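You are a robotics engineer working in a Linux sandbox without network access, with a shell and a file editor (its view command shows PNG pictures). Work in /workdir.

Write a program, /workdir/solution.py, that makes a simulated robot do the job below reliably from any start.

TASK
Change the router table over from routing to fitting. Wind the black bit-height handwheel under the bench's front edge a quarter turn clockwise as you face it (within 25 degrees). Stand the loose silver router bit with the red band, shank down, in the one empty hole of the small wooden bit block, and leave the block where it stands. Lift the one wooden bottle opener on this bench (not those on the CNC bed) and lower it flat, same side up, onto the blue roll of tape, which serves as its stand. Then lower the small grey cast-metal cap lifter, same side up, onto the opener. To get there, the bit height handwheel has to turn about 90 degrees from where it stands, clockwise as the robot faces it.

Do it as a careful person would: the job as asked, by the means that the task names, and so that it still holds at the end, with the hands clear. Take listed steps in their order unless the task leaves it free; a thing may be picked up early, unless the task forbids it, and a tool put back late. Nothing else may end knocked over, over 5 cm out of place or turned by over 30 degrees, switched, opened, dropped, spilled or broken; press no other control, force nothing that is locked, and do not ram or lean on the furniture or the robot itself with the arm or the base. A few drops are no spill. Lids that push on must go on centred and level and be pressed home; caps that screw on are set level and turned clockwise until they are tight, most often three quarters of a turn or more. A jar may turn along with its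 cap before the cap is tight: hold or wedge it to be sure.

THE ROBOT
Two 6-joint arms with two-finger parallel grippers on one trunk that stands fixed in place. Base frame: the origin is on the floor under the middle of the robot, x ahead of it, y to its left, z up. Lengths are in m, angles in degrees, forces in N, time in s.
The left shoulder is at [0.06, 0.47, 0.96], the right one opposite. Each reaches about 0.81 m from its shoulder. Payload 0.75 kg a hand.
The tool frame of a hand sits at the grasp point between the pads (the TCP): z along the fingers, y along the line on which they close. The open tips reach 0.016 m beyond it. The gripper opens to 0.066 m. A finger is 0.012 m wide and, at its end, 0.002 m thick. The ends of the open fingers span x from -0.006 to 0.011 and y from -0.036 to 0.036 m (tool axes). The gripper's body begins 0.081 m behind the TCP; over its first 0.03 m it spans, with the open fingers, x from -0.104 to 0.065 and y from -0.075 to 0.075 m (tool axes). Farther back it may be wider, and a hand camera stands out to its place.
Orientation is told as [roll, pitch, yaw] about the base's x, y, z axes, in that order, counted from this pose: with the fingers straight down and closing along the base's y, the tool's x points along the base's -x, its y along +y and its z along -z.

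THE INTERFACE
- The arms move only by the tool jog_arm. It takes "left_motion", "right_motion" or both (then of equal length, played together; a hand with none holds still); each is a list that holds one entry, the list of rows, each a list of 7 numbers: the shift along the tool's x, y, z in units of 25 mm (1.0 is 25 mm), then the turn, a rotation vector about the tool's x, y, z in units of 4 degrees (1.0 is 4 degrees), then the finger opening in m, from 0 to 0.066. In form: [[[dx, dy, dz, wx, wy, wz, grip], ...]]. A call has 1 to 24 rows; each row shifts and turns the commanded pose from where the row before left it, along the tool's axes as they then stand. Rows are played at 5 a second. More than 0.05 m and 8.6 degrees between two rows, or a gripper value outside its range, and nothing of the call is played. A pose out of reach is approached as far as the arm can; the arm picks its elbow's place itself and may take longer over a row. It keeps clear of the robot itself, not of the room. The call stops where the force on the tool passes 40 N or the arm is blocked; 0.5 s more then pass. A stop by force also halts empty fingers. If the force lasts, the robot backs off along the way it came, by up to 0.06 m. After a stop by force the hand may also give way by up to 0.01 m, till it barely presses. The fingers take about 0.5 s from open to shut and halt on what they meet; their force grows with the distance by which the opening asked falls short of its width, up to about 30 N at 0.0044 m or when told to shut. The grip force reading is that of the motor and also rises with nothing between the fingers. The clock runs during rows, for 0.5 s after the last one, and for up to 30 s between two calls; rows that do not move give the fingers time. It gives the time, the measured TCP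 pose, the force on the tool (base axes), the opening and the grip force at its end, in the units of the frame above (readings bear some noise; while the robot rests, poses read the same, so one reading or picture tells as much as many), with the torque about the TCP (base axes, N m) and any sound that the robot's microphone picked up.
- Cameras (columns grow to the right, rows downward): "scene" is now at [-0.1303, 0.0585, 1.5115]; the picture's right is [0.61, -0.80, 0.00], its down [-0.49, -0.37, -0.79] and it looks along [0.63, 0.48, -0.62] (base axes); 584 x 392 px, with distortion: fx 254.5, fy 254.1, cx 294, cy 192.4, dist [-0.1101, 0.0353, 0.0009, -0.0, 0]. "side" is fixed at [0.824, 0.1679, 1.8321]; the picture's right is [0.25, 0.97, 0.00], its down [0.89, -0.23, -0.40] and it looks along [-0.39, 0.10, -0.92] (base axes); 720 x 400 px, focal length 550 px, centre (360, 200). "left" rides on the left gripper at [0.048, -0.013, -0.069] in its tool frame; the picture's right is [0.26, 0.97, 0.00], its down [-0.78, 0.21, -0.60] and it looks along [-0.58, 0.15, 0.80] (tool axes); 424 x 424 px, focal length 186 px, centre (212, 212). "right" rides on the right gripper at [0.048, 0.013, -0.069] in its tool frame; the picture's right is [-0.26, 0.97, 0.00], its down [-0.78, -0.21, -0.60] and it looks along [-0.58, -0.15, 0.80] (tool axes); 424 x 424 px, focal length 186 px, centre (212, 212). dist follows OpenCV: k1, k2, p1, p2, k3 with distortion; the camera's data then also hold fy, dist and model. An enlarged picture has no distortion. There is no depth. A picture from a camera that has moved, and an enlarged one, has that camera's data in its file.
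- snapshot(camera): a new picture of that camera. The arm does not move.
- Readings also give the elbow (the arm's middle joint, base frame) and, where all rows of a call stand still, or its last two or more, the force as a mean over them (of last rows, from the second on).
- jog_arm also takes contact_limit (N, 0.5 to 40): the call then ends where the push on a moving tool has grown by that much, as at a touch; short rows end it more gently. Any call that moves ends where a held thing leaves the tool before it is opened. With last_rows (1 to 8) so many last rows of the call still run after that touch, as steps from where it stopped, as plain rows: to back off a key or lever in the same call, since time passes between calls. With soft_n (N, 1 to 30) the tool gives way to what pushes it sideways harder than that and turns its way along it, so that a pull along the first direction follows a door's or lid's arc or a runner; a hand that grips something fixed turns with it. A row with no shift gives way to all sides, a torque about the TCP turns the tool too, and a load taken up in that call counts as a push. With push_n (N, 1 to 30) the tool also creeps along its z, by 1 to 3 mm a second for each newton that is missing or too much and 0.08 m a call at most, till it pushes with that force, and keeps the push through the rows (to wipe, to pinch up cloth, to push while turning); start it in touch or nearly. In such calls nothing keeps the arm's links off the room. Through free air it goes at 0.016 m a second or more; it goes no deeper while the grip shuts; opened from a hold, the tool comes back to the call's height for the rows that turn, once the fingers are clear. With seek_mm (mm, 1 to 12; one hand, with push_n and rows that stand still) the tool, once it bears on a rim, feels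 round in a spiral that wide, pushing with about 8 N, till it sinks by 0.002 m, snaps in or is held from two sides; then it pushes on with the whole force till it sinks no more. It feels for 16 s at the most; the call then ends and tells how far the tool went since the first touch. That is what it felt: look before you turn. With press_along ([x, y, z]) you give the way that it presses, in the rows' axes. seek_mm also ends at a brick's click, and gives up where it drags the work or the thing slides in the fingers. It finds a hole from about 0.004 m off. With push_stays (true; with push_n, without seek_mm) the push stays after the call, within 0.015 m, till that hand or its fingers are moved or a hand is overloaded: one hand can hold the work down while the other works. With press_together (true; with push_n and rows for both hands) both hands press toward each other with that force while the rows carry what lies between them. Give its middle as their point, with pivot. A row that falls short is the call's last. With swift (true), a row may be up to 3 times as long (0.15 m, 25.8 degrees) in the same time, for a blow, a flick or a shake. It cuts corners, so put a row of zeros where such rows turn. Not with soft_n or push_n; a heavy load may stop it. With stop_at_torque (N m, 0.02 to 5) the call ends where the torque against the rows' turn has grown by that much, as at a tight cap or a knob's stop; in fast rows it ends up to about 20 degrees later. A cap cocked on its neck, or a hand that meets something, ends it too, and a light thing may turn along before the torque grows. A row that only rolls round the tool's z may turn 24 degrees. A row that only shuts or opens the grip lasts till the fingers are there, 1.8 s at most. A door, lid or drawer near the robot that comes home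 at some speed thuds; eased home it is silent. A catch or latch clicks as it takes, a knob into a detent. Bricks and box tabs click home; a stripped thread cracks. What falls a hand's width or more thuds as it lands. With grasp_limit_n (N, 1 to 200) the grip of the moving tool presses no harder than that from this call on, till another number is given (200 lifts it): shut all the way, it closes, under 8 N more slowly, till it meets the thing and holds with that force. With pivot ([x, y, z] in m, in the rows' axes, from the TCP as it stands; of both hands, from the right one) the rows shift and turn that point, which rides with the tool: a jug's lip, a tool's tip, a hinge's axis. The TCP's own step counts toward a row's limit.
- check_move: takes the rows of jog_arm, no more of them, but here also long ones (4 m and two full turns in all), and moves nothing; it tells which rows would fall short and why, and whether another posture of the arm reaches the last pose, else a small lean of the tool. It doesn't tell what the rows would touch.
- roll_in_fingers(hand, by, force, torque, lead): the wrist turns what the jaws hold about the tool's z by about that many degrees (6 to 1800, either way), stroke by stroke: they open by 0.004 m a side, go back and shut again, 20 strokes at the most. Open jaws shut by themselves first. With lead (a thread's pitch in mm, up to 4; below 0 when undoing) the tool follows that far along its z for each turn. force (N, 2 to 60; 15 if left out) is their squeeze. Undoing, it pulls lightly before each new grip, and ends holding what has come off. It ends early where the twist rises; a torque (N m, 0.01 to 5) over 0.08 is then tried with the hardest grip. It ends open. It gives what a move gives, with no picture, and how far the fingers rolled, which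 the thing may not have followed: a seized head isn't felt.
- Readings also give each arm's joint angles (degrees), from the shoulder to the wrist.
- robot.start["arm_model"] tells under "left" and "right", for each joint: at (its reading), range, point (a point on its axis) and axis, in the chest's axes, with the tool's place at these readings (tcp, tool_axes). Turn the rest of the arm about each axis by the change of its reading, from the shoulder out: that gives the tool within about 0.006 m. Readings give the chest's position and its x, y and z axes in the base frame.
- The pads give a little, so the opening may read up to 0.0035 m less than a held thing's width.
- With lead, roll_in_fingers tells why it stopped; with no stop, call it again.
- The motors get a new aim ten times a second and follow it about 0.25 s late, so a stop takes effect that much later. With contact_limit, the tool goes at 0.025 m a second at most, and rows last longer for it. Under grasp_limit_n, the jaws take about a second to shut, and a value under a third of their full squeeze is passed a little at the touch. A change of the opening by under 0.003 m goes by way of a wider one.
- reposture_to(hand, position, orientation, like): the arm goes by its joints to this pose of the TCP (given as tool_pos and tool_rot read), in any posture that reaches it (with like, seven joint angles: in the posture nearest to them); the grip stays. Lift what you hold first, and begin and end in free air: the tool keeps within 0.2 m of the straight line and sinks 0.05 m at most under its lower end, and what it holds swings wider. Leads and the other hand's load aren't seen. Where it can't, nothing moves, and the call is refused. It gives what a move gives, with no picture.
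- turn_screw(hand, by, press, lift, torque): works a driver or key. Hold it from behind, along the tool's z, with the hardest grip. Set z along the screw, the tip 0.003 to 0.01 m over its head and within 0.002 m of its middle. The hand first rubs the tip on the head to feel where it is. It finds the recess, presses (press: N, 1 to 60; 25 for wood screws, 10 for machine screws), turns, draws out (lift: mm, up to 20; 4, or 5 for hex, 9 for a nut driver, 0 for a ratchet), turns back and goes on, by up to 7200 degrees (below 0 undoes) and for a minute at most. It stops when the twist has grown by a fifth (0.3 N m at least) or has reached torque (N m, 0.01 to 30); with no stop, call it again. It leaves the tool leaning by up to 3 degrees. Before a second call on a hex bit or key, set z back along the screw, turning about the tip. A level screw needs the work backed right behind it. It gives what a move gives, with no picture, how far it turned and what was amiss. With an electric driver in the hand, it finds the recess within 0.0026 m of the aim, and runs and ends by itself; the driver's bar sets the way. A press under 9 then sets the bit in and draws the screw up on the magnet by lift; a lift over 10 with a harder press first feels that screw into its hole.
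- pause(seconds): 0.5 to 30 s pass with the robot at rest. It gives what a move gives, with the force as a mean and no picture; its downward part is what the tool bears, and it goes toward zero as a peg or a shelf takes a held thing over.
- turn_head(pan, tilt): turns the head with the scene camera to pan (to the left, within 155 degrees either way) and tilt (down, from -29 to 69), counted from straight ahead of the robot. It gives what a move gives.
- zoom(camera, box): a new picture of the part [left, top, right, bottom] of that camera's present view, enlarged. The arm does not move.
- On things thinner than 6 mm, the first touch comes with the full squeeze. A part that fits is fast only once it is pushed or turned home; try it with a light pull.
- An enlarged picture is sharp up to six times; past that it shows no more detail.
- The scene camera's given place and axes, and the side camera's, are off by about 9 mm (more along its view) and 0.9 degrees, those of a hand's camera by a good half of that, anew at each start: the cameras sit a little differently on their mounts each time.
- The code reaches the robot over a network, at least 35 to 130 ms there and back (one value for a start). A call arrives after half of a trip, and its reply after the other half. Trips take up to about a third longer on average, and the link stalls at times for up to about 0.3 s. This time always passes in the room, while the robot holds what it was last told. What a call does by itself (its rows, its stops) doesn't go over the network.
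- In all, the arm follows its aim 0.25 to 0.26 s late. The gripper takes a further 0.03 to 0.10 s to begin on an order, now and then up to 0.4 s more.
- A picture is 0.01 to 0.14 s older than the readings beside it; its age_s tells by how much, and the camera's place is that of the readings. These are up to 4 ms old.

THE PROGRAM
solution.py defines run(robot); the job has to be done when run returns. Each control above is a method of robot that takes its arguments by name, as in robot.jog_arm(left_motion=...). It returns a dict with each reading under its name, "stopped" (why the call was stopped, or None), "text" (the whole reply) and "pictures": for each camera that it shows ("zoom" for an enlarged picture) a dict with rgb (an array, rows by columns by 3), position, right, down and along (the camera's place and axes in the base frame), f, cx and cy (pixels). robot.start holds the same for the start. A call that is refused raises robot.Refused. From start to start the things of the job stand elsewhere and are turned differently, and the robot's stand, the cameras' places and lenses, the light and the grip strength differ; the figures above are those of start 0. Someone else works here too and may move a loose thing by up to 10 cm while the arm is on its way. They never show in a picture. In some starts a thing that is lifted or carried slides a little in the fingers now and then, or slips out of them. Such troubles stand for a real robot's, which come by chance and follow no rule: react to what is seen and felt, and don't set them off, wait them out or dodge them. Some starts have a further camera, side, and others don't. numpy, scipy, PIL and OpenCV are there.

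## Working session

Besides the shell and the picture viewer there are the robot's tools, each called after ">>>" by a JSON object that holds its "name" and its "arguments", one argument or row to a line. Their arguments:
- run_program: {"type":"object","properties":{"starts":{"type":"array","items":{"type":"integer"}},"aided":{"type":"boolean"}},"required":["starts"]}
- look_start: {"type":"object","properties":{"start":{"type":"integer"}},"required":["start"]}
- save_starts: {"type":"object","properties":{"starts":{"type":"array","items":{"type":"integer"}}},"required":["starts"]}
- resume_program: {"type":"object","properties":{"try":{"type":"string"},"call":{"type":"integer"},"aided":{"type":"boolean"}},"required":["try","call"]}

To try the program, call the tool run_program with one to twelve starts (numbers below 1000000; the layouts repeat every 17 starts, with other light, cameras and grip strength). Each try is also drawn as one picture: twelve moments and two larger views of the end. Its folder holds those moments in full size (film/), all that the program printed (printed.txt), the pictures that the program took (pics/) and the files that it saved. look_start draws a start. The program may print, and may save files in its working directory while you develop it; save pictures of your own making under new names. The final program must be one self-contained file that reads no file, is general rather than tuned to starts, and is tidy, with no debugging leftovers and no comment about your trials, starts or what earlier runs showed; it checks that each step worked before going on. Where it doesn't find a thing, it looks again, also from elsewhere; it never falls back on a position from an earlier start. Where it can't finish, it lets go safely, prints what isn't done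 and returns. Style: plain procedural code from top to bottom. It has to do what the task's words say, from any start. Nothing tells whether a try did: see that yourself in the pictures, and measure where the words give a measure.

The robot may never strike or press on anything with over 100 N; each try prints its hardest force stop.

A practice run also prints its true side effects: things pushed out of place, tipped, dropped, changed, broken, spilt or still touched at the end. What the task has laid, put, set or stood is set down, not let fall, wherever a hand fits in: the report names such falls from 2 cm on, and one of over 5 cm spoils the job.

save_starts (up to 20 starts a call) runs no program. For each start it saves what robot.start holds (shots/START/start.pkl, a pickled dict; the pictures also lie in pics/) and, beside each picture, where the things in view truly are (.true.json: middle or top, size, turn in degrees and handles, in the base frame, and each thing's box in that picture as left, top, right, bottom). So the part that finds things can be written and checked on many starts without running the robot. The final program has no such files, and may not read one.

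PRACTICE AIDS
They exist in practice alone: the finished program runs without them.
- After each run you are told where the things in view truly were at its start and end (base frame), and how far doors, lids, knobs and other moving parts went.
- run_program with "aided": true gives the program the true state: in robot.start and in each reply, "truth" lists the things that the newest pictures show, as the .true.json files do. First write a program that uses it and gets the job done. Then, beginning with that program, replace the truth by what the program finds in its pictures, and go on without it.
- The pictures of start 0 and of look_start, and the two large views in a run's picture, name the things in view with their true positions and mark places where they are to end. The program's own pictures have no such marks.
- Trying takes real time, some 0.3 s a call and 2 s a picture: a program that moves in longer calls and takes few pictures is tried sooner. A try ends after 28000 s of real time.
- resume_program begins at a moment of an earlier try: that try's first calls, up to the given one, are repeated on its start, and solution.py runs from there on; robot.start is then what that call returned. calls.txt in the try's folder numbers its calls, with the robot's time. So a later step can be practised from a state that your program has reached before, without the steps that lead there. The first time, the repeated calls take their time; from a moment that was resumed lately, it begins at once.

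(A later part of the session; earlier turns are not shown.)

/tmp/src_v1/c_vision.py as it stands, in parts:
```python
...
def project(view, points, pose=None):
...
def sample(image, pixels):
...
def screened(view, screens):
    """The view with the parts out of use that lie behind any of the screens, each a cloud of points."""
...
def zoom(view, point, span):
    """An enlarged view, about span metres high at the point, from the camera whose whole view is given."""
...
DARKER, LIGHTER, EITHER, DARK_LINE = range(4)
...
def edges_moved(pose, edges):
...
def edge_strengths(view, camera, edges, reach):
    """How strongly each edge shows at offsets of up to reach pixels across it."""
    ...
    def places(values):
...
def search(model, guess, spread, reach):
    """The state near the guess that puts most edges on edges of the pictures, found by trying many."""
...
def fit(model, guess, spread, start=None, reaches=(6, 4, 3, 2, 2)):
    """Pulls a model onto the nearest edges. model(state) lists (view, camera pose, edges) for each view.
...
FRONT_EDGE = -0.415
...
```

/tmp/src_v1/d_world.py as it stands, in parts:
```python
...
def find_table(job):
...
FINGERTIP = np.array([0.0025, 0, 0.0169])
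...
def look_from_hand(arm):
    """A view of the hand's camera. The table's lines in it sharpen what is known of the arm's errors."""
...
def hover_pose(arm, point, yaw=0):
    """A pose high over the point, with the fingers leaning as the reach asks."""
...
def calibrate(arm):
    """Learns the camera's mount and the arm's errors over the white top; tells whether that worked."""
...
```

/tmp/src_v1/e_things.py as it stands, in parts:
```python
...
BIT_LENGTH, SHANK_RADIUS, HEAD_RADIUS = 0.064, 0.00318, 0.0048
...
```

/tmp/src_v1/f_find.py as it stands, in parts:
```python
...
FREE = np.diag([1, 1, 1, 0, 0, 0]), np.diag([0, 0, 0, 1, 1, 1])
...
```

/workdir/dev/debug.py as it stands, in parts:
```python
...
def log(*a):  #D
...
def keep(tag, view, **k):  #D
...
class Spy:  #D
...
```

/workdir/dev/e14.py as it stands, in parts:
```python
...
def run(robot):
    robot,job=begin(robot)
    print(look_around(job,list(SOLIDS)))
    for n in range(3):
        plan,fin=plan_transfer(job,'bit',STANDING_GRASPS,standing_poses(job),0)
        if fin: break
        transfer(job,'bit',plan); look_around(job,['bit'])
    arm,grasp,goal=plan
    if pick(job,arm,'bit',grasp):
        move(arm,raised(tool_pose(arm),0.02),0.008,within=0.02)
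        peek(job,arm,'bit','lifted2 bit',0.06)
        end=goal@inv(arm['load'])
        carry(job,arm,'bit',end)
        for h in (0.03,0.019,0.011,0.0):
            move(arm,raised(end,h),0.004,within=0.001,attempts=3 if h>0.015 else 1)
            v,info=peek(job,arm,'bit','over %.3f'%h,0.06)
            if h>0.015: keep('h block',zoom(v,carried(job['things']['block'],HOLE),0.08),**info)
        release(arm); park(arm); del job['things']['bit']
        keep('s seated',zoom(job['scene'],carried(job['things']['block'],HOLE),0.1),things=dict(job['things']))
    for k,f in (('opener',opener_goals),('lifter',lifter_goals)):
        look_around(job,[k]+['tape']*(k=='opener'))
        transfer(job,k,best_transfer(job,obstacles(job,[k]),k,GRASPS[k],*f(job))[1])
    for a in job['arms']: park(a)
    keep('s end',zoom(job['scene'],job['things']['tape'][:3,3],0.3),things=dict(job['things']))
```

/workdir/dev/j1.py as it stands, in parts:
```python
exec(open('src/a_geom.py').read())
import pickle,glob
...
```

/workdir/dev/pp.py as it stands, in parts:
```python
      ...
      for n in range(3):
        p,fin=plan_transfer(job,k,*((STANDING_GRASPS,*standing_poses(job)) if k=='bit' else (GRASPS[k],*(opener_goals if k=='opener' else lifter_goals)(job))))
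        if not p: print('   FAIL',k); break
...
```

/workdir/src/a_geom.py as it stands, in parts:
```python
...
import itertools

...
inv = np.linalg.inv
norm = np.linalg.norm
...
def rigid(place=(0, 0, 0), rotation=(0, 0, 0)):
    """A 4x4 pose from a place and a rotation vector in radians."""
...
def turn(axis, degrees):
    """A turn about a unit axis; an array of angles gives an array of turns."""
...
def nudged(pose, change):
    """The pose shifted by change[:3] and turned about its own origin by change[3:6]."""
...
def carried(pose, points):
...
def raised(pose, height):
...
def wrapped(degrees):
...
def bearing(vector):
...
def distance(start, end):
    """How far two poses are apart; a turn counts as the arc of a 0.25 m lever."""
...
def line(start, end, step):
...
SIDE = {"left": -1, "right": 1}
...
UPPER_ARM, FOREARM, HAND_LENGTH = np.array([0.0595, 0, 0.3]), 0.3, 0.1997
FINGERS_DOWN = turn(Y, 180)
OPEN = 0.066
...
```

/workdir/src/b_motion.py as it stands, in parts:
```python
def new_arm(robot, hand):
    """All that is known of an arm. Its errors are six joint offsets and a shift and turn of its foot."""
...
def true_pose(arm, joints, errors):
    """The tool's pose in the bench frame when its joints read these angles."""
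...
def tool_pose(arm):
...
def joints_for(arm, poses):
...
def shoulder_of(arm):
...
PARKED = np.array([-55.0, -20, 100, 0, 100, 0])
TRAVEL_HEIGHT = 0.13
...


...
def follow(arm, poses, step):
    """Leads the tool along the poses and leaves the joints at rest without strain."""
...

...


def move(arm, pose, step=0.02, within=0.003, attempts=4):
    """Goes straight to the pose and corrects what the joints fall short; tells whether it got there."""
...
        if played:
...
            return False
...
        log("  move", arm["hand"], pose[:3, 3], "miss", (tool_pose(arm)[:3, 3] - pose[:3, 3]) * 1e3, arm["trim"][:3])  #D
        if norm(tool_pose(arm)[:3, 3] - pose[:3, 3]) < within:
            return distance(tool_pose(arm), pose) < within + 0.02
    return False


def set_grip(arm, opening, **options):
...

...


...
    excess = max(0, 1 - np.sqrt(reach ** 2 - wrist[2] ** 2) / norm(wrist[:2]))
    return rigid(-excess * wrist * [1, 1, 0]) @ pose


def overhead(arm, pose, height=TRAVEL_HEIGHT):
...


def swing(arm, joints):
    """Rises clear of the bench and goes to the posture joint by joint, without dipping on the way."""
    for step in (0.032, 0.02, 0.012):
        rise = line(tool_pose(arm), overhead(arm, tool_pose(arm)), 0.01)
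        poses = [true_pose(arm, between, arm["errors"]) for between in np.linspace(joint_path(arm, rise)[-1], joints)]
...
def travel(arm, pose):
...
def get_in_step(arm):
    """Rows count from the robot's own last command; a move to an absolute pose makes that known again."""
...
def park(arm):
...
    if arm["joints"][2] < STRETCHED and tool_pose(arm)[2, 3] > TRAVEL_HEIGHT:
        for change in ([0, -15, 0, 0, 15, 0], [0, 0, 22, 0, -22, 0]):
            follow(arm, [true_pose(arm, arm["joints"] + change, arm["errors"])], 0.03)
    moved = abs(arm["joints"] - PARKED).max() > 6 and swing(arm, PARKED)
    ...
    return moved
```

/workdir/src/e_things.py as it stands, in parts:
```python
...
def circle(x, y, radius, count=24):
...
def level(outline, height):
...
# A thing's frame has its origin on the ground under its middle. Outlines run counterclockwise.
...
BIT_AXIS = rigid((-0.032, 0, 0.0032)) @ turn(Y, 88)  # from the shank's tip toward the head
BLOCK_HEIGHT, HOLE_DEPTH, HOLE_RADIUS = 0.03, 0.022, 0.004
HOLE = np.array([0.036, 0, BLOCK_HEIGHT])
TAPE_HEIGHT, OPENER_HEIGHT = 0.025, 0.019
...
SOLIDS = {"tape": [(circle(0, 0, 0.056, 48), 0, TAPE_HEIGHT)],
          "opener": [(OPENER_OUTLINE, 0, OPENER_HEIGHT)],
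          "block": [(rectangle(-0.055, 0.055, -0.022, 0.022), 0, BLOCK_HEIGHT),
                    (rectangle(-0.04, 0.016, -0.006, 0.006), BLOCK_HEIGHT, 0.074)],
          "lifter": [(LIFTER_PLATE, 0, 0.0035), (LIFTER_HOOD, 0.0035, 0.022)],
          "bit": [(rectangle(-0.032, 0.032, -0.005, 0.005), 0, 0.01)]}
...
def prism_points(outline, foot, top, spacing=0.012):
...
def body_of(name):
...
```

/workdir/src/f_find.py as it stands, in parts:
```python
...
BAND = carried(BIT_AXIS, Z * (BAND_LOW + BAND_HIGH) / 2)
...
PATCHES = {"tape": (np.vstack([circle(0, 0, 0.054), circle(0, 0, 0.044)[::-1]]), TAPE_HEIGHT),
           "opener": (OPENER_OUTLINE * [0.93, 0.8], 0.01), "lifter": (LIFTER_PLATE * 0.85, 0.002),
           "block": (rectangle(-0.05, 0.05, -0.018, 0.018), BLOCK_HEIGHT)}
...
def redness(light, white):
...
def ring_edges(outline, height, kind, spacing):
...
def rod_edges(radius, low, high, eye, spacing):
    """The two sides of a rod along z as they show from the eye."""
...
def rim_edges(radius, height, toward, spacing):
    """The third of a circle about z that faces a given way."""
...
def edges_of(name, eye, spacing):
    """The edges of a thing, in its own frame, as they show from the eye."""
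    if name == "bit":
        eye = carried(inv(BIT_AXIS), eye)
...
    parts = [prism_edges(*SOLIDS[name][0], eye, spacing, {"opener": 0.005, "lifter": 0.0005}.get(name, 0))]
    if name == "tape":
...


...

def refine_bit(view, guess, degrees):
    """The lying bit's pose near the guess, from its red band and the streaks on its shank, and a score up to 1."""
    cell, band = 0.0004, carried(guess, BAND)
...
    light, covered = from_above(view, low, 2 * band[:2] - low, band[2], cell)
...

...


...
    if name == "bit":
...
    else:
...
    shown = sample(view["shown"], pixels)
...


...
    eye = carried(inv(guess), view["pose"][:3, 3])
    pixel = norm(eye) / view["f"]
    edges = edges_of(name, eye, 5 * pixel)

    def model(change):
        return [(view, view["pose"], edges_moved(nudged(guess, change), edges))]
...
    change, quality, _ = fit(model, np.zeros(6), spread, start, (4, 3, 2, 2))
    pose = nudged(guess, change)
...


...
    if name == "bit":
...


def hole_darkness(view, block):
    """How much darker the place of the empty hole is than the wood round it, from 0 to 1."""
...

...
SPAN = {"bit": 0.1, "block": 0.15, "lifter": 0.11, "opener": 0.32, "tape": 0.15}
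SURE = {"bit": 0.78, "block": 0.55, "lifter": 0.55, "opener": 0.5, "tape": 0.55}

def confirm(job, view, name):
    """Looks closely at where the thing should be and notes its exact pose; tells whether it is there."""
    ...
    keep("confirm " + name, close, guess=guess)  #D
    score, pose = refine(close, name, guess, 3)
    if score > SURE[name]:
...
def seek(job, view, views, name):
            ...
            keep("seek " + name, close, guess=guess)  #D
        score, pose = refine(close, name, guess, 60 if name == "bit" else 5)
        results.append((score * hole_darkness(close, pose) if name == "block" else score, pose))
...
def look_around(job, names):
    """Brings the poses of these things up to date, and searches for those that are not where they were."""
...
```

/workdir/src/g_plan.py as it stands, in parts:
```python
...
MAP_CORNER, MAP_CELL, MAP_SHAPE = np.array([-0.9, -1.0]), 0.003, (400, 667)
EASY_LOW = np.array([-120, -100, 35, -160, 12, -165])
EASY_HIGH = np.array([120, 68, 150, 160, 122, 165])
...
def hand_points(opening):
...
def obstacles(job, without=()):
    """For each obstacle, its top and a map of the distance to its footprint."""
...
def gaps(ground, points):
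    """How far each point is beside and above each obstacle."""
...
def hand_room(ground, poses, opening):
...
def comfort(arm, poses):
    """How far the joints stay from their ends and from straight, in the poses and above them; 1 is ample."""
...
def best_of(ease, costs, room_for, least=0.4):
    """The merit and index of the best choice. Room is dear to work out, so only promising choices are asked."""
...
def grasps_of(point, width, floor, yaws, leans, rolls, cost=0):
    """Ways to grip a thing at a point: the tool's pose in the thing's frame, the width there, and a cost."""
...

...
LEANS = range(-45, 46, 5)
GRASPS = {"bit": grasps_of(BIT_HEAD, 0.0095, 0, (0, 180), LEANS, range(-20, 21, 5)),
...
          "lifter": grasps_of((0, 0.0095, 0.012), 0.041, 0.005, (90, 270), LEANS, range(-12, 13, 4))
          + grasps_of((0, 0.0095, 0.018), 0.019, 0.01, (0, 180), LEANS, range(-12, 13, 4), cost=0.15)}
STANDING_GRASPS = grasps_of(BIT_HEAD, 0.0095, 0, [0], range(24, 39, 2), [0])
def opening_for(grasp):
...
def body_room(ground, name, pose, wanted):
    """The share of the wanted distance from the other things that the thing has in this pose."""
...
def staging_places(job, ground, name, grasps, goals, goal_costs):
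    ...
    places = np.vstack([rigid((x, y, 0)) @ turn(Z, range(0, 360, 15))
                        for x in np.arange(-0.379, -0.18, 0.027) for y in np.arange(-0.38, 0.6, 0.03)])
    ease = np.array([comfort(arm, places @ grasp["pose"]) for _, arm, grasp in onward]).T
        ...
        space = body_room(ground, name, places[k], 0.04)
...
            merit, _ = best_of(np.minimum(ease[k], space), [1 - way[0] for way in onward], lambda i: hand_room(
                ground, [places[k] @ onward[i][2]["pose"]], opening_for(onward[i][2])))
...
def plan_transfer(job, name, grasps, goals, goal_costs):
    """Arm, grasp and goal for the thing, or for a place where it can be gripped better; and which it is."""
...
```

```bash
cd /workdir && cp -r src /tmp/src_v1 && python3 - <<'E'
import re
def sub(f,a,b):
    s=open(f).read(); assert s.count(a)==1,(f,a,s.count(a)); open(f,'w').write(s.replace(a,b))
f='src/b_motion.py'
sub(f,'''TRAVEL_HEIGHT = 0.13
''','''TRAVEL_HEIGHT = 0.13
# With the elbow straighter than this, the joints' friction can read as a blow and stop a move.
STRETCHED, EASY_REACH = 39, 0.583
''')
sub(f,'''    for attempt in range(attempts):
        if attempt:
            arm["trim"][:3] = np.clip(arm["trim"] + 0.5 * (joints_for(arm, pose) - arm["joints"]), -1, 1)[:3]
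        if not follow(arm, line(tool_pose(arm), pose, 0.005), step):
            return False
''','''    played = False
    for _ in range(attempts):
        if played:
            adjust_trim(arm, pose)
        played = follow(arm, line(tool_pose(arm), pose, 0.005), step)
        if not played and arm["joints"][2] > STRETCHED:
            return False
        step /= 1 if played else 2
''')
sub(f,'''def move(arm''','''def adjust_trim(arm, pose):
    """Adds to later commands half of what the joints fell short of this pose."""
    arm["trim"] = np.clip(arm["trim"] + 0.5 * (joints_for(arm, pose) - arm["joints"]), -1, 1)


def move(arm''')
sub(f,'''def overhead(arm, pose, height=TRAVEL_HEIGHT):
    """The pose raised to the height, and drawn toward the shoulder as far as the arm's reach asks."""
    pose = raised(pose, max(0, height - pose[2, 3]))
    wrist = carried(pose, -HAND_LENGTH * Z) - shoulder_of(arm)
    reach = np.interp(pose[2, 3], (0.06, TRAVEL_HEIGHT), (0.595, 0.585))
    excess = max(0, 1 - np.sqrt(reach ** 2 - wrist[2] ** 2) / norm(wrist[:2]))
    return rigid(-excess * wrist * [1, 1, 0]) @ pose
''','''def shoulder_to_wrist(arm, pose):
    return carried(pose, -HAND_LENGTH * Z) - shoulder_of(arm)


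def at_height(arm, pose, height, reach):
    """The pose brought to the height, and drawn toward the shoulder until the wrist is within the reach."""
    pose = raised(pose, height - pose[2, 3])
    wrist = shoulder_to_wrist(arm, pose)
    excess = max(0, 1 - np.sqrt(reach ** 2 - wrist[2] ** 2) / norm(wrist[:2]))
    return rigid(-excess * wrist * [1, 1, 0]) @ pose


def overhead(arm, pose, height=TRAVEL_HEIGHT):
    return at_height(arm, pose, max(height, pose[2, 3]), EASY_REACH)
''')
sub(f,'''    """Swings the arm out of the view. A stretched arm folds joint by joint, or its friction reads as a blow."""
    if arm["joints"][2] < 36 and''','''    """Swings the arm out of the view; tells whether it moved. A stretched arm first folds joint by joint."""
    if arm["joints"][2] < STRETCHED and''')
f='src/e_things.py'
sub(f,'''BIT_LENGTH, SHANK_RADIUS, HEAD_RADIUS = 0.064, 0.00318, 0.0048
''','''SHANK_RADIUS, CHAMFER, BAND_RADIUS, BAND_LOW, BAND_HIGH = 0.0032, 0.0007, 0.0033, 0.034, 0.039
''')
f='src/f_find.py'
sub(f,'''BAND_LOW, BAND_HIGH = 0.0335, 0.0385
''','')
sub(f,'''FREE = np.diag([1, 1, 1, 0, 0, 0]), np.diag([0, 0, 0, 1, 1, 1])
FLAT = FREE[0][:, [0, 1, 5]], FREE[1][:, [0, 1, 5]]
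''','')
sub(f,'''    """The edges of a thing, in its own frame, as they show from the eye."""
''','''    """The edges of a thing, in its own frame, as they show from the eye."""
    if name == "bit":
        eye = carried(inv(BIT_AXIS), eye)
        rims = (SHANK_RADIUS, CHAMFER), (BAND_RADIUS, BAND_LOW), (BAND_RADIUS, BAND_HIGH)
        return edges_moved(BIT_AXIS, np.vstack([rod_edges(SHANK_RADIUS, CHAMFER, BAND_LOW, eye, spacing),
                                                rod_edges(BAND_RADIUS, BAND_LOW, BAND_HIGH, eye, spacing),
                                                *[rim_edges(*rim, eye, spacing / 3) for rim in rims]]))
''')
s=open(f).read()
a=s.index('def refine(view'); b=s.index('def hole_darkness')
s=s[:a]+'''def colour_share(view, name, pose):
    """How well the thing's colour shows where it should, from 0 to 1."""
    if name == "bit":
        points, test = BAND + level(circle(0, 0, 0.0005), 0), redness
    else:
        points, test = ring_edges(*PATCHES[name], EITHER, 0.002)[:, :3], functools.partial(likeness, name)
    pixels = project(view, carried(pose, points[:, None]))
    shown = sample(view["shown"], pixels)
    return min(1, (test(sample(view["light"], pixels), view["white"]) * shown).sum() / (shown.sum() + 0.1) / 0.3)


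def match(view, name, guess, spread):
    """A score up to 1 for how well the thing's edges and colour are seen near the guess, and its pose there."""
    eye = carried(inv(guess), view["pose"][:3, 3])
    pixel = norm(eye) / view["f"]
    edges = edges_of(name, eye, 5 * pixel)

    def model(change):
        return [(view, view["pose"], edges_moved(nudged(guess, change), edges))]
    start = search(model, np.zeros(6), spread, int(np.clip(4 * abs(spread[:3]).max() / pixel, 8, 80)))
    change, quality, _ = fit(model, np.zeros(6), spread, start, (4, 3, 2, 2))
    pose = nudged(guess, change)
    log("  match", name, round(quality, 2), round(float(colour_share(view, name, pose)), 2), change[:3] * 1e3, np.degrees(change[3:]))  #D
    return quality * colour_share(view, name, pose), pose


def refine(view, name, guess, degrees):
    """The score and pose of a thing that lies flat within some millimetres and degrees of the guess."""
    if name == "bit":
        return refine_bit(view, guess, degrees)
    return match(view, name, guess, np.diag([0.003, 0.003, 0, 0, 0, np.radians(degrees)])[:, [0, 1, 5]])


'''+s[b:]
open(f,'w').write(s)
sub(f,'def refine_bit(view, guess, shift, degrees)','def refine_bit(view, guess, degrees)')
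sub(f,'low = band[:2] - 3 * shift - 0.005','low = band[:2] - 0.014')
sub(f,'def confirm(job, view, name, shift=0.003, degrees=3)','def confirm(job, view, name)')
sub(f,'refine(close, name, guess, shift, degrees)','refine(close, name, guess, 3)')
sub(f,'refine(close, name, guess, 0.003, 60','refine(close, name, guess, 60')
sub('src/a_geom.py','import itertools','import functools\nimport itertools')
f='src/g_plan.py'
sub(f,'[-120, -100, 32,','[-120, -100, 35,')
sub(f,'''          "opener": grasps_of((-0.056, 0, 0.008), 0.054, 0.001, (0, 180), LEANS, (-6, -3, 0, 3, 6)),
''','''          # Only leaning fingers that bear on both its neck and its flared end keep the opener from swinging down.
          "opener": grasps_of(OPENER_WAIST, 0.051, 0.001, [0], range(-36, -21, 2), (-4, 0, 4))
          + grasps_of(OPENER_WAIST, 0.051, 0.001, [180], range(22, 37, 2), (-4, 0, 4), cost=0.1),
''')
sub(f,'''BIT_HEAD = (0.023, 0, 0.005)
''','''BIT_HEAD, OPENER_WAIST = (0.023, 0, 0.005), (-0.096, 0, 0.009)
''')
sub(f,'np.arange(-0.325, -0.18, 0.027)','np.arange(-0.379, -0.18, 0.027)')
sub(f,'''        if space > 0.5:
''','''        if space > 0.5 and carried(places[k], body_of(name))[:, 0].min() > FRONT_EDGE + 0.01:
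''')
E
cat > src/h_steps.py <<'E'


# ---------------------------------------------------------------- taking and setting down

def reach_over(job, arm, pose):
    """Clears the other arm away and brings this one, calibrated, high over the pose."""
    for other in job["arms"]:
        if other is not arm:
            park(other)
    if not calibrate(arm):
        return False
    arm["grip"] = OPEN
    arrived = travel(arm, pose)
    if arrived and not arm["in_step"]:
        get_in_step(arm)
    return arrived


def still_holds(arm):
    return arm["width"] > 0.003


def measure_load(arm, view):
    """Notes how the held thing has slid and turned in the fingers; tells whether it is seen there."""
    name, tool = arm["holds"], tool_pose(arm)
    axes, lever = tool[:3, :3], tool[:3, :3] @ (arm["load"][:3, 3] - FINGERTIP)
    ways = np.block([[axes, np.cross(axes.T, lever).T], [np.zeros((3, 3)), axes]])
    score, pose = match(view, name, tool @ arm["load"], ways * [0.003, 0.001, 0.003, 0.03, 0.07, 0.03])
    keep("load " + name, view, guess=tool @ arm["load"], pose=pose, tool=tool, score=score)  #D
    if score > SURE[name]:
        arm["load"] = inv(tool) @ pose
    return score > SURE[name]


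def look_at_load(arm):
    view = look_from_hand(arm)
    return measure_load(arm, zoom(view, (tool_pose(arm) @ arm["load"])[:3, 3], SPAN[arm["holds"]]))


def release(arm):
    """Opens the fingers just clear of what they hold and draws them up from it."""
    arm["holds"] = None
    set_grip(arm, min(OPEN, arm["width"] + 0.016))
    move(arm, raised(tool_pose(arm), 0.026), 0.012, within=0.008)


def pick(job, arm, name, grasp):
    """Grips the thing as planned, if it is still there, and lifts it a little; tells whether it sits firmly."""
    things = job["things"]
    planned = things[name] @ grasp["pose"]
    if not reach_over(job, arm, planned):
        return False
    move(arm, overhead(arm, planned, planned[2, 3] + 0.045), within=0.02)
    if not confirm(job, look_from_hand(arm), name):
        return False
    pose = things[name] @ grasp["pose"]
    arm["grip"] = opening_for(grasp)
    if not move(arm, raised(pose, SOLIDS[name][-1][2] + 0.004), within=0.0025):
        return False
    move(arm, pose, 0.008, within=0.0015, attempts=3)
    set_grip(arm, 0)
    log("gripped", name, arm["width"], arm["reading"][arm["hand"] + "_grasp_force"])  #D
    gripped = tool_pose(arm)
    if abs(arm["width"] - grasp["width"] + 0.002) < 0.005:
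        arm.update(holds=name, load=inv(gripped) @ things[name])
        move(arm, raised(gripped, 0.026 if name == "opener" else 0.015), 0.008, within=0.008)
        look_at_load(arm)
        log("lifted", name, arm["width"], np.degrees(np.arccos((tool_pose(arm) @ arm["load"])[2, 2])))  #D
        if still_holds(arm) and (name != "opener" or (tool_pose(arm) @ arm["load"])[2, 0] > -0.065):
            return True
        if still_holds(arm):
            move(arm, gripped, 0.006, attempts=1)
    release(arm)
    return False


def carry(job, arm, goal):
    """Takes the held thing to just over its goal, as low as the things on the way allow."""
    ground, end = obstacles(job, [arm["holds"]]), goal @ inv(arm["load"])
    points = np.vstack([hand_points(arm["width"]), carried(arm["load"], body_of(arm["holds"]))])
    for step in (0.02, 0.012, 0.006):
        poses = [true_pose(arm, joints, arm["errors"]) for joints in np.linspace(arm["joints"], joints_for(arm, end))]
        heights = []
        for pose in poses:
            beside, above = gaps(ground, carried(pose, points))
            heights.append(pose[2, 3] + 0.018 - min(above[beside < 0.025].min(initial=1), above[0].min()))
        way = np.cumsum([0] + [distance(a, b) for a, b in zip(poses, poses[1:])])
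        heights = (np.array(heights) - 0.6 * abs(way - way[:, None])).max(1)
        reach = max(EASY_REACH, *[norm(shoulder_to_wrist(arm, pose)) for pose in (poses[0], end)])
        poses = [at_height(arm, pose, height, reach) for pose, height in zip(poses, heights)]
        if follow(arm, line(tool_pose(arm), poses[0], 0.005) + poses, step) or not still_holds(arm):
            return still_holds(arm)
    return False


def set_down(job, arm, goal):
    """Lowers the held thing onto its goal and lets go when it rests there."""
    look_at_load(arm)
    end = goal @ inv(arm["load"])
    move(arm, raised(end, 0.007), 0.008, within=0.003)
    if still_holds(arm):
        move(arm, raised(end, -0.003), 0.004, within=0.007, attempts=2)
    job["things"][arm["holds"]] = goal
    release(arm)


def put_back(job, arm):
    """Lays what the hand holds back where it was taken from."""
    if arm["holds"] and still_holds(arm):
        place = job["things"][arm["holds"]]
        carry(job, arm, place)
        set_down(job, arm, place)
    arm["holds"] = None


def fetch(job, name, support, grasps, goals_for):
    """Takes the thing in hand, after laying it down afresh if its goal asks for another grip. Gives arm and goal."""
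    for _ in range(7):
        if not look_around(job, [name, support]):
            continue
        plan, final = plan_transfer(job, name, grasps, *goals_for(job))
        if plan is None:
            break
        arm, grasp, goal = plan
        if pick(job, arm, name, grasp):
            if final:
                return arm, goal
            if carry(job, arm, goal):
                set_down(job, arm, goal)
            put_back(job, arm)
    return None, None


# ---------------------------------------------------------------- the handwheel

WHEEL_HUB = np.array([-0.441, -0.24, -0.085])
CRANK = 0.028


def on_wheel(angle, radius):
    """A point in the handle's plane, at an angle counted clockwise from the top."""
    return WHEEL_HUB + carried(turn(X, angle), radius * Z)


def handle_score(view, angle):
    """How clearly the outline of the wheel's handle shows at this angle, from 0 to 1."""
    handle = rigid(on_wheel(angle, CRANK)) @ turn(Y, -90)
    eye = carried(inv(handle), view["pose"][:3, 3])
    edges = np.vstack([rod_edges(0.0085, -0.016, 0.004, eye, 0.0015),
                       rim_edges(0.006, 0.0077, eye * np.sign(0.0077 - eye[2]), 0.0005)])
    _, offsets, strength = edge_strengths(view, view["pose"], edges_moved(handle, edges), 6)
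    nearness = np.exp(-(offsets * norm(eye) / view["f"] / 0.0015) ** 2)
    return (np.minimum(np.nan_to_num(strength) / 0.08, 1) * nearness).max(1).mean()


def wheel_outlooks(job):
    for arm in job["arms"]:
        park(arm)
    yield job["scene"]
    arm = min(job["arms"], key=lambda arm: norm(shoulder_of(arm) - WHEEL_HUB))
    for aside in (0.08, -0.08):
        if reach_over(job, arm, hover_pose(arm, WHEEL_HUB + aside * Y)):
            yield look_from_hand(arm)


def handle_angle(job):
    """Where the wheel's handle stands, seen from the head or else from a hand; None if neither shows it."""
    angles = np.arange(-90, 270, 2)
    for view in wheel_outlooks(job):
        close = zoom(view, WHEEL_HUB, 0.14)
        keep("wheel", close)  #D
        close["light"] = np.sqrt(close["light"])
        scores = [handle_score(close, angle) for angle in angles]
        log("wheel", angles[np.argmax(scores)], max(scores))  #D
        if max(scores) > 0.8:
            return angles[np.argmax(scores)]
    return None


def winding_path(attitude, start, end):
    """Tool poses that come down beside the handle and lead it round with the fingertips behind it."""
    tip, way = attitude @ rigid(0.004 * Z - FINGERTIP), np.sign(end - start)
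    arc = [rigid(on_wheel(angle - 26 * way, np.interp(angle, (0, 90), (CRANK - 0.003, CRANK + 0.002)))) @ tip
           for angle in np.linspace(start, end, 10)]
    beside = rigid(carried(turn(X, start), 0.012 * way * Y)) @ arc[0]
    return [beside @ rigid(-0.04 * Z), beside, *arc]


def plan_winding(job, start, end):
    ground = obstacles(job)
    angles = np.array(list(itertools.product(range(-30, 31, 10), range(-40, 6, 5), range(0, 360, 30))))
    paths = np.array([winding_path(turn(X, roll) @ turn(Y, lean) @ turn(Z, yaw) @ FINGERS_DOWN, start, end)
                      for roll, lean, yaw in angles])
    ease = np.array([comfort(arm, paths).min(1) for arm in job["arms"]])
    costs = abs(angles[:, 0] + 10) / 200 + abs(angles[:, 1]) / 300 + (angles[:, 2] % 90 > 0) / 10
    merit, index = best_of(ease, costs, lambda _, i: hand_room(ground, paths[i, 1::5], 0.004), least=0.05)
    log("plan wheel", merit, index and (index[0], angles[index[1]]))  #D
    return index and (job["arms"][index[0]], paths[index[1]])


def push_handle(job, arm, path):
    if not reach_over(job, arm, path[0]):
        return
    look_from_hand(arm)
    arm["grip"] = 0.004
    if move(arm, path[0]):
        if move(arm, path[1], 0.012):
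            follow(arm, path[2:], 0.006)
        move(arm, tool_pose(arm) @ rigid(-0.04 * Z), 0.012, within=0.02)
    travel(arm, path[0])


def wind_wheel(job):
    start = angle = handle_angle(job)
    for _ in range(4):
        if angle is None or wrapped(angle - start) > 78:
            break
        plan = plan_winding(job, angle, start + 92)
        if plan is None:
            break
        push_handle(job, *plan)
        angle = handle_angle(job)
    return angle is not None and abs(wrapped(angle - start - 90)) < 20


# ---------------------------------------------------------------- the bit

LET_GO_DEPTH = 0.015


def standing_poses(job):
    """The bit's poses, turned every way, where it is let go in the hole; none costs more than another."""
    return job["things"]["block"] @ rigid(HOLE - LET_GO_DEPTH * Z) @ turn(Z, range(0, 360, 5)) @ inv(BIT_AXIS), 0


def sight_block(arm, guess):
    """Measures the held bit and the block in one picture; gives the block's pose as this hand sees it, or None."""
    view = look_from_hand(arm)
    close = zoom(view, (tool_pose(arm) @ arm["load"] @ BIT_AXIS)[:3, 3], 0.11)
    if not still_holds(arm) or not measure_load(arm, close):
        return None
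    bit = carried(tool_pose(arm) @ arm["load"] @ BIT_AXIS, prism_points(circle(0, 0, SHANK_RADIUS), 0, BAND_HIGH))
    score, block = match(screened(close, [bit]), "block", guess, np.diag([0.003, 0.003, 0.001, 0.005, 0.005, 0.03]))
    return block if score > SURE["block"] else None


def insert(job, arm, goal):
    """Aims the shank at the hole and lowers it lightly, again and again until it sinks in; tells whether it did."""
    block = job["things"]["block"]
    at_mouth = raised(inv(block) @ goal, LET_GO_DEPTH)
    for _ in range(50):
        block = sight_block(arm, block)
        if block is None:
            break
        tip = (inv(block) @ tool_pose(arm) @ arm["load"] @ BIT_AXIS)[:3, 3] - HOLE
        log("TIP", tip * 1e3, np.degrees((inv(block) @ tool_pose(arm) @ arm["load"] @ BIT_AXIS)[:2, 2]), arm["trim"])  #D
        aimed = norm(tip[:2]) < 0.0025
        if aimed and tip[2] < 0.004 - LET_GO_DEPTH:
            return True
        if aimed and tip[2] < -0.0015:
            height = max(tip[2] - 0.008, -LET_GO_DEPTH)
        else:
            height = -0.004 if aimed and 0.001 < tip[2] < 0.007 else 0.004
        pose = block @ raised(at_mouth, height) @ inv(arm["load"])
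        move(arm, pose, 0.003, attempts=1)
        if height > 0:
            adjust_trim(arm, pose)
    return False


def bit_is_seated(job):
    """Whether the red band shows where it does when the bit stands at the bottom of the hole."""
    seated = job["things"]["block"] @ rigid(HOLE - HOLE_DEPTH * Z) @ inv(BIT_AXIS)
    close = zoom(job["scene"], seated[:3, 3], SPAN["bit"])
    keep("seated", close, guess=seated)  #D
    band = carried(seated @ BIT_AXIS, prism_points(circle(0, 0, BAND_RADIUS), BAND_LOW, BAND_HIGH))
    share = redness(sample(close["light"], project(close, band[:, None])), close["white"]).mean()
    log("seated", share)  #D
    return share > 0.1


def seat_bit(job):
    for _ in range(4):
        arm, goal = fetch(job, "bit", "block", STANDING_GRASPS, standing_poses)
        if arm is None:
            break
        if carry(job, arm, goal) and insert(job, arm, goal):
            release(arm)
        put_back(job, arm)
        park(arm)
        if look_around(job, ["block"]) and bit_is_seated(job):
            del job["things"]["bit"]
            return True
    return False


# ---------------------------------------------------------------- the stack

OPENER_BALANCE = np.array([0.022, 0, 0])


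def turned_on(thing, own_point, place):
    """The thing's poses, turned every way, with its own point at the place, and a cost that grows with the turn."""
    turns = np.arange(-180, 180, 10)
    return rigid(place) @ turn(Z, bearing(thing[:2, 0]) + turns) @ rigid(-own_point), abs(turns) / 400


def opener_goals(job):
    things = job["things"]
    goals, costs = turned_on(things["opener"], OPENER_BALANCE, things["tape"][:3, 3] + TAPE_HEIGHT * Z)
    ground = obstacles(job, ["opener", "tape"])
    space = np.array([body_room(ground, "opener", goal, 0.05) for goal in goals])
    return goals, costs + np.interp(space, (0, 0.2, 1), (3, 0.6, 0))


def lifter_goals(job):
    things = job["things"]
    return turned_on(things["lifter"], np.zeros(3), carried(things["opener"], OPENER_BALANCE / 2 + OPENER_HEIGHT * Z))


def stack(job, name, support, goals_for):
    """Lays the thing on its support and looks whether it lies there."""
    for _ in range(4):
        arm, goal = fetch(job, name, support, GRASPS[name], goals_for)
        if arm is None:
            break
        if carry(job, arm, goal):
            keep("s hover " + name, zoom(job["scene"], goal[:3, 3], 0.3), things=dict(job["things"]), pose=tool_pose(arm) @ arm["load"])  #D
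            set_down(job, arm, goal)
        put_back(job, arm)
        if look_around(job, [name]) and distance(job["things"][name], goal) < 0.025:
            return True
    return False


def lay_opener(job):
    return stack(job, "opener", "tape", opener_goals)


def lay_lifter(job):
    return stack(job, "lifter", "opener", lifter_goals)


# ---------------------------------------------------------------- the job

STEPS = [("winding the handwheel a quarter turn", wind_wheel), ("standing the bit in the block", seat_bit),
         ("laying the opener on the tape", lay_opener), ("laying the cap lifter on the opener", lay_lifter)]


def run(robot):
    robot = Spy(robot)  #D
    job = dict(robot=robot, arms=[new_arm(robot, hand) for hand in SIDE], things={})
    left_to_do = list(STEPS)
    for arm in job["arms"]:
        park(arm)
    if find_table(job):
        look_around(job, list(SOLIDS))
        while left_to_do and left_to_do[0][1](job):
            left_to_do.pop(0)
    for arm in job["arms"]:
        park(arm)
    print("Not done: " + "; ".join(words for words, _ in left_to_do) if left_to_do else "The job is done.")
E
python3 - <<'E'
import re
f='/workdir/dev/pp.py'; s=open(f).read().replace("standing_poses(job),0)","*standing_poses(job))"); open(f,'w').write(s)
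E
./build.sh && python3 dev/pp.py 2>&1 | cut -c1-170
```

```text
1498 solution.py
0
    transfer bit -inf None
    transfer bit 0.06 ('left', (180, 35, -5), ([-0.379,  0.04 ,  0.   ]), -90, 'ease', (0.69), 'room', (0.73), (0.88))
    transfer bit 0.98 ('left', (0, 34, 0), ([-0.255 , -0.0603,  0.0469]), -90, 'ease', (1.0), 'room', (0.99), (1.0))
    transfer opener 0.41 ('left', (0, -24, 4), ([-0.195 ,  0.2841,  0.025 ]), -60, 'ease', (0.58), 'room', (0.75), (3.65))
    transfer lifter 0.65 ('left', (0, 35, 0), ([-0.1895,  0.2745,  0.044 ]), 133, 'ease', (0.99), 'room', (1.2), (1.34))
    4.3s
1
    transfer bit -inf None
    transfer bit 0.29 ('left', (180, 35, 0), ([-0.379, -0.08 ,  0.   ]), -90, 'ease', (0.89), 'room', (0.96), (0.99))
    transfer bit 0.79 ('right', (0, 26, 0), ([-0.2528, -0.0523,  0.0469]), 60, 'ease', (0.8), 'room', (0.99), (0.92))
    transfer opener 0.53 ('left', (0, -30, 0), ([-0.2031,  0.276 ,  0.025 ]), -30, 'ease', (1.0), 'room', (0.81), (3.71))
    transfer lifter 0.73 ('left', (0, -35, 0), ([-0.1935,  0.2705,  0.044 ]), -30, 'ease', (1.0), 'room', (1.3), (1.36))
    4.2s
2
    transfer bit -inf None
    transfer bit 0.65 ('right', (0, -45, 0), ([-0.244, -0.23 ,  0.   ]), -75, 'ease', (0.94), 'room', (0.95), (0.99))
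    transfer bit 0.98 ('right', (0, 32, 0), ([-0.2532, -0.0521,  0.0469]), 65, 'ease', (1.0), 'room', (0.99), (1.49))
    transfer opener 0.46 ('left', (0, -30, 0), ([-0.2059,  0.2619,  0.025 ]), -5, 'ease', (0.71), 'room', (0.81), (3.71))
    transfer lifter 0.77 ('left', (180, -25, 0), ([-0.195,  0.261,  0.044]), 169, 'ease', (1.0), 'room', (1.89), (1.36))
    7.4s
3
    transfer bit -inf None
    transfer bit 0.73 ('right', (180, 35, 0), ([-0.244, -0.17 ,  0.   ]), -45, 'ease', (1.0), 'room', (0.96), (0.99))
    transfer bit 0.98 ('right', (0, 30, 0), ([-0.2565, -0.0519,  0.0469]), 110, 'ease', (1.0), 'room', (0.99), (1.49))
    transfer opener 0.68 ('left', (0, -30, 0), ([-0.165,  0.387,  0.025]), -90, 'ease', (1.0), 'room', (0.81), (3.71))
    transfer lifter 0.77 ('left', (0, -20, 0), ([-0.165,  0.376,  0.044]), -110, 'ease', (0.99), 'room', (2.41), (1.36))
    9.2s
4
    transfer bit -inf None
    transfer bit 0.59 ('left', (180, 35, 0), ([-0.352, -0.05 ,  0.   ]), -75, 'ease', (1.0), 'room', (0.96), (0.99))
    transfer bit 0.98 ('right', (0, 32, 0), ([-0.2535, -0.0519,  0.0469]), 70, 'ease', (1.0), 'room', (0.99), (1.49))
    transfer opener 0.07 ('left', (0, -30, 0), ([-0.1857,  0.2372,  0.025 ]), 10, 'ease', (1.0), 'room', (0.81), (3.71))
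    transfer opener -0.3 ('left', (0, -30, 0), ([-0.244,  0.46 ,  0.   ]), -75, 'ease', (1.0), 'room', (0.81), (0.81))
    transfer lifter 0.75 ('left', (180, -30, 0), ([-0.1748,  0.2391,  0.044 ]), 175, 'ease', (1.0), 'room', (1.4), (1.36))
    10.0s
5
    transfer bit -inf None
    transfer bit 0.73 ('right', (180, 35, 0), ([-0.244, -0.17 ,  0.   ]), -45, 'ease', (1.0), 'room', (0.96), (0.99))
    transfer bit 0.98 ('right', (0, 30, 0), ([-0.2565, -0.0519,  0.0469]), 110, 'ease', (1.0), 'room', (0.99), (1.49))
    transfer opener 0.68 ('left', (0, -28, 0), ([-0.167,  0.312,  0.025]), -90, 'ease', (1.0), 'room', (0.81), (3.71))
    transfer lifter 0.83 ('left', (180, -5, 0), ([-0.167,  0.301,  0.044]), 176, 'ease', (1.0), 'room', (2.41), (1.36))
    4.8s
6
    transfer bit -inf None
    transfer bit 0.67 ('left', (180, 35, 0), ([-0.325, -0.11 ,  0.   ]), -30, 'ease', (1.0), 'room', (0.96), (0.99))
    transfer bit 0.98 ('right', (0, 30, 0), ([-0.2568, -0.0521,  0.0469]), 115, 'ease', (1.0), 'room', (0.99), (1.49))
    transfer opener 0.43 ('left', (0, -30, 0), ([-0.2057,  0.2612,  0.025 ]), 10, 'ease', (1.0), 'room', (0.81), (3.71))
    transfer lifter 0.83 ('left', (180, 5, 0), ([-0.1948,  0.2631,  0.044 ]), 29, 'ease', (1.0), 'room', (1.96), (1.35))
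    6.6s
7
    transfer bit -inf None
    transfer bit 0.67 ('left', (180, 35, 0), ([-0.325, -0.11 ,  0.   ]), -30, 'ease', (1.0), 'room', (0.96), (0.99))
    transfer bit 0.98 ('right', (0, 30, 0), ([-0.2568, -0.0521,  0.0469]), 115, 'ease', (1.0), 'room', (0.99), (1.49))
    transfer opener 0.53 ('left', (0, -28, 0), ([-0.1851,  0.323 ,  0.025 ]), -30, 'ease', (0.74), 'room', (0.81), (3.71))
    transfer lifter 0.83 ('left', (0, -5, 0), ([-0.1755,  0.3175,  0.044 ]), -57, 'ease', (1.0), 'room', (2.37), (1.36))
    8.2s
8
    transfer bit -inf None
    transfer bit 0.59 ('left', (180, 35, 0), ([-0.352, -0.05 ,  0.   ]), -75, 'ease', (1.0), 'room', (0.96), (0.99))
    transfer bit 0.98 ('right', (0, 32, 0), ([-0.2535, -0.0519,  0.0469]), 70, 'ease', (1.0), 'room', (0.99), (1.49))
    transfer opener -inf None
    transfer opener -inf None
   FAIL opener
    transfer lifter 0.8 ('left', (0, -15, 0), ([-0.31  ,  0.4416,  0.019 ]), -98, 'ease', (1.0), 'room', (2.41), (1.36))
    16.2s
9
    transfer bit -inf None
    transfer bit -0.13 ('right', (0, -30, -10), ([-0.352,  0.04 ,  0.   ]), 75, 'ease', (1.0), 'room', (0.76), (0.76))
    transfer bit 0.76 ('right', (0, 26, 0), ([-0.2522, -0.0527,  0.0469]), 50, 'ease', (0.79), 'room', (0.93), (0.86))
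    transfer opener 0.63 ('right', (0, -28, 0), ([-0.3254,  0.2588,  0.025 ]), 22, 'ease', (0.71), 'room', (0.81), (3.71))
    transfer lifter 0.08 ('right', (270, -25, 0), ([-0.3152,  0.2629,  0.044 ]), 103, 'ease', (0.4), 'room', (1.37), (0.5))
    transfer lifter 0.59 ('right', (270, -30, 0), ([-0.298,  0.13 ,  0.   ]), 120, 'ease', (1.0), 'room', (1.36), (1.37))
    transfer lifter 0.8 ('right', (0, 15, 0), ([-0.3152,  0.2629,  0.044 ]), 120, 'ease', (1.0), 'room', (1.44), (1.35))
    11.3s
10
    transfer bit -inf None
    transfer bit 0.64 ('right', (0, -45, 0), ([-0.244, -0.23 ,  0.   ]), -75, 'ease', (0.91), 'room', (0.95), (0.99))
    transfer bit 0.98 ('right', (0, 32, 0), ([-0.2532, -0.0521,  0.0469]), 65, 'ease', (1.0), 'room', (0.99), (1.49))
    transfer opener 0.51 ('left', (0, -22, 0), ([-0.1945,  0.346 ,  0.025 ]), 33, 'ease', (0.75), 'room', (0.81), (3.71))
    transfer lifter 0.61 ('left', (180, -45, -4), ([-0.1852,  0.352 ,  0.044 ]), -164, 'ease', (1.0), 'room', (1.44), (1.27))
    4.0s
11
    transfer bit -inf None
   FAIL bit
    transfer opener 0.53 ('left', (0, -28, 0), ([-0.2072,  0.3233,  0.025 ]), 29, 'ease', (1.0), 'room', (0.81), (3.71))
    transfer lifter 0.72 ('left', (180, -40, 0), ([-0.1976,  0.3287,  0.044 ]), -160, 'ease', (1.0), 'room', (1.82), (1.36))
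    2.2s
12
    transfer bit -inf None
    transfer bit 0.64 ('right', (0, -45, 0), ([-0.244, -0.23 ,  0.   ]), -75, 'ease', (0.91), 'room', (0.95), (0.99))
    transfer bit 0.98 ('right', (0, 32, 0), ([-0.2532, -0.0521,  0.0469]), 65, 'ease', (1.0), 'room', (0.99), (1.49))
    transfer opener 0.47 ('left', (0, -28, 0), ([-0.2057,  0.2688,  0.025 ]), -10, 'ease', (1.0), 'room', (0.81), (3.71))
    transfer lifter 0.61 ('left', (0, -45, -4), ([-0.1948,  0.2669,  0.044 ]), 7, 'ease', (1.0), 'room', (1.84), (1.27))
    8.0s
13
    transfer bit -inf None
    transfer bit 0.73 ('right', (180, 35, 0), ([-0.244, -0.17 ,  0.   ]), -45, 'ease', (1.0), 'room', (0.96), (0.99))
    transfer bit 0.98 ('right', (0, 30, 0), ([-0.2554, -0.0517,  0.0469]), 95, 'ease', (1.0), 'room', (0.99), (2.11))
    transfer opener -inf None
    transfer opener -inf None
   FAIL opener
    transfer lifter -inf None
    transfer lifter 0.66 ('right', (270, -5, 0), ([-0.352,  0.28 ,  0.   ]), 165, 'ease', (1.0), 'room', (1.37), (1.37))
    transfer lifter 0.83 ('left', (180, -5, 0), ([-0.311 ,  0.4572,  0.019 ]), 165, 'ease', (1.0), 'room', (2.41), (1.36))
    22.7s
14
    transfer bit -inf None
    transfer bit 0.59 ('left', (180, 35, 0), ([-0.352, -0.05 ,  0.   ]), -75, 'ease', (1.0), 'room', (0.96), (0.99))
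    transfer bit 0.98 ('right', (0, 32, 0), ([-0.2535, -0.0519,  0.0469]), 70, 'ease', (1.0), 'room', (0.99), (1.49))
    transfer opener 0.46 ('left', (0, -28, 0), ([-0.206 ,  0.2646,  0.025 ]), 1, 'ease', (1.0), 'room', (0.81), (3.71))
    transfer lifter 0.1 ('left', (270, -20, 0), ([-0.195 ,  0.2648,  0.044 ]), 69, 'ease', (0.82), 'room', (1.37), (0.5))
    transfer lifter 0.67 ('left', (270, -25, 0), ([-0.244,  0.13 ,  0.   ]), 90, 'ease', (1.0), 'room', (1.37), (1.37))
    transfer lifter 0.81 ('left', (0, 10, 0), ([-0.195 ,  0.2648,  0.044 ]), 90, 'ease', (0.99), 'room', (1.9), (1.35))
    16.8s
15
    transfer bit -inf None
    transfer bit 0.59 ('left', (180, 35, 0), ([-0.352, -0.05 ,  0.   ]), -75, 'ease', (1.0), 'room', (0.96), (0.99))
    transfer bit 0.98 ('right', (0, 32, 0), ([-0.2535, -0.0519,  0.0469]), 70, 'ease', (1.0), 'room', (0.99), (1.49))
    transfer opener 0.63 ('left', (0, -30, 0), ([-0.1735,  0.3157,  0.025 ]), -70, 'ease', (1.0), 'room', (0.81), (3.71))
    transfer lifter 0.72 ('left', (0, 25, 0), ([-0.1698,  0.3053,  0.044 ]), 114, 'ease', (1.0), 'room', (1.64), (1.35))
    3.5s
16
    transfer bit -inf None
    transfer bit 0.73 ('right', (180, 35, 0), ([-0.244, -0.17 ,  0.   ]), -45, 'ease', (1.0), 'room', (0.96), (0.99))
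    transfer bit 0.98 ('right', (0, 32, 0), ([-0.2565, -0.0519,  0.0469]), 110, 'ease', (1.0), 'room', (0.99), (1.49))
    transfer opener 0.61 ('left', (0, -28, 0), ([-0.195 ,  0.2841,  0.025 ]), -60, 'ease', (1.0), 'room', (0.81), (3.71))
    transfer lifter 0.85 ('left', (0, 0, 0), ([-0.1895,  0.2745,  0.044 ]), 179, 'ease', (1.0), 'room', (2.02), (1.35))
    8.2s
```

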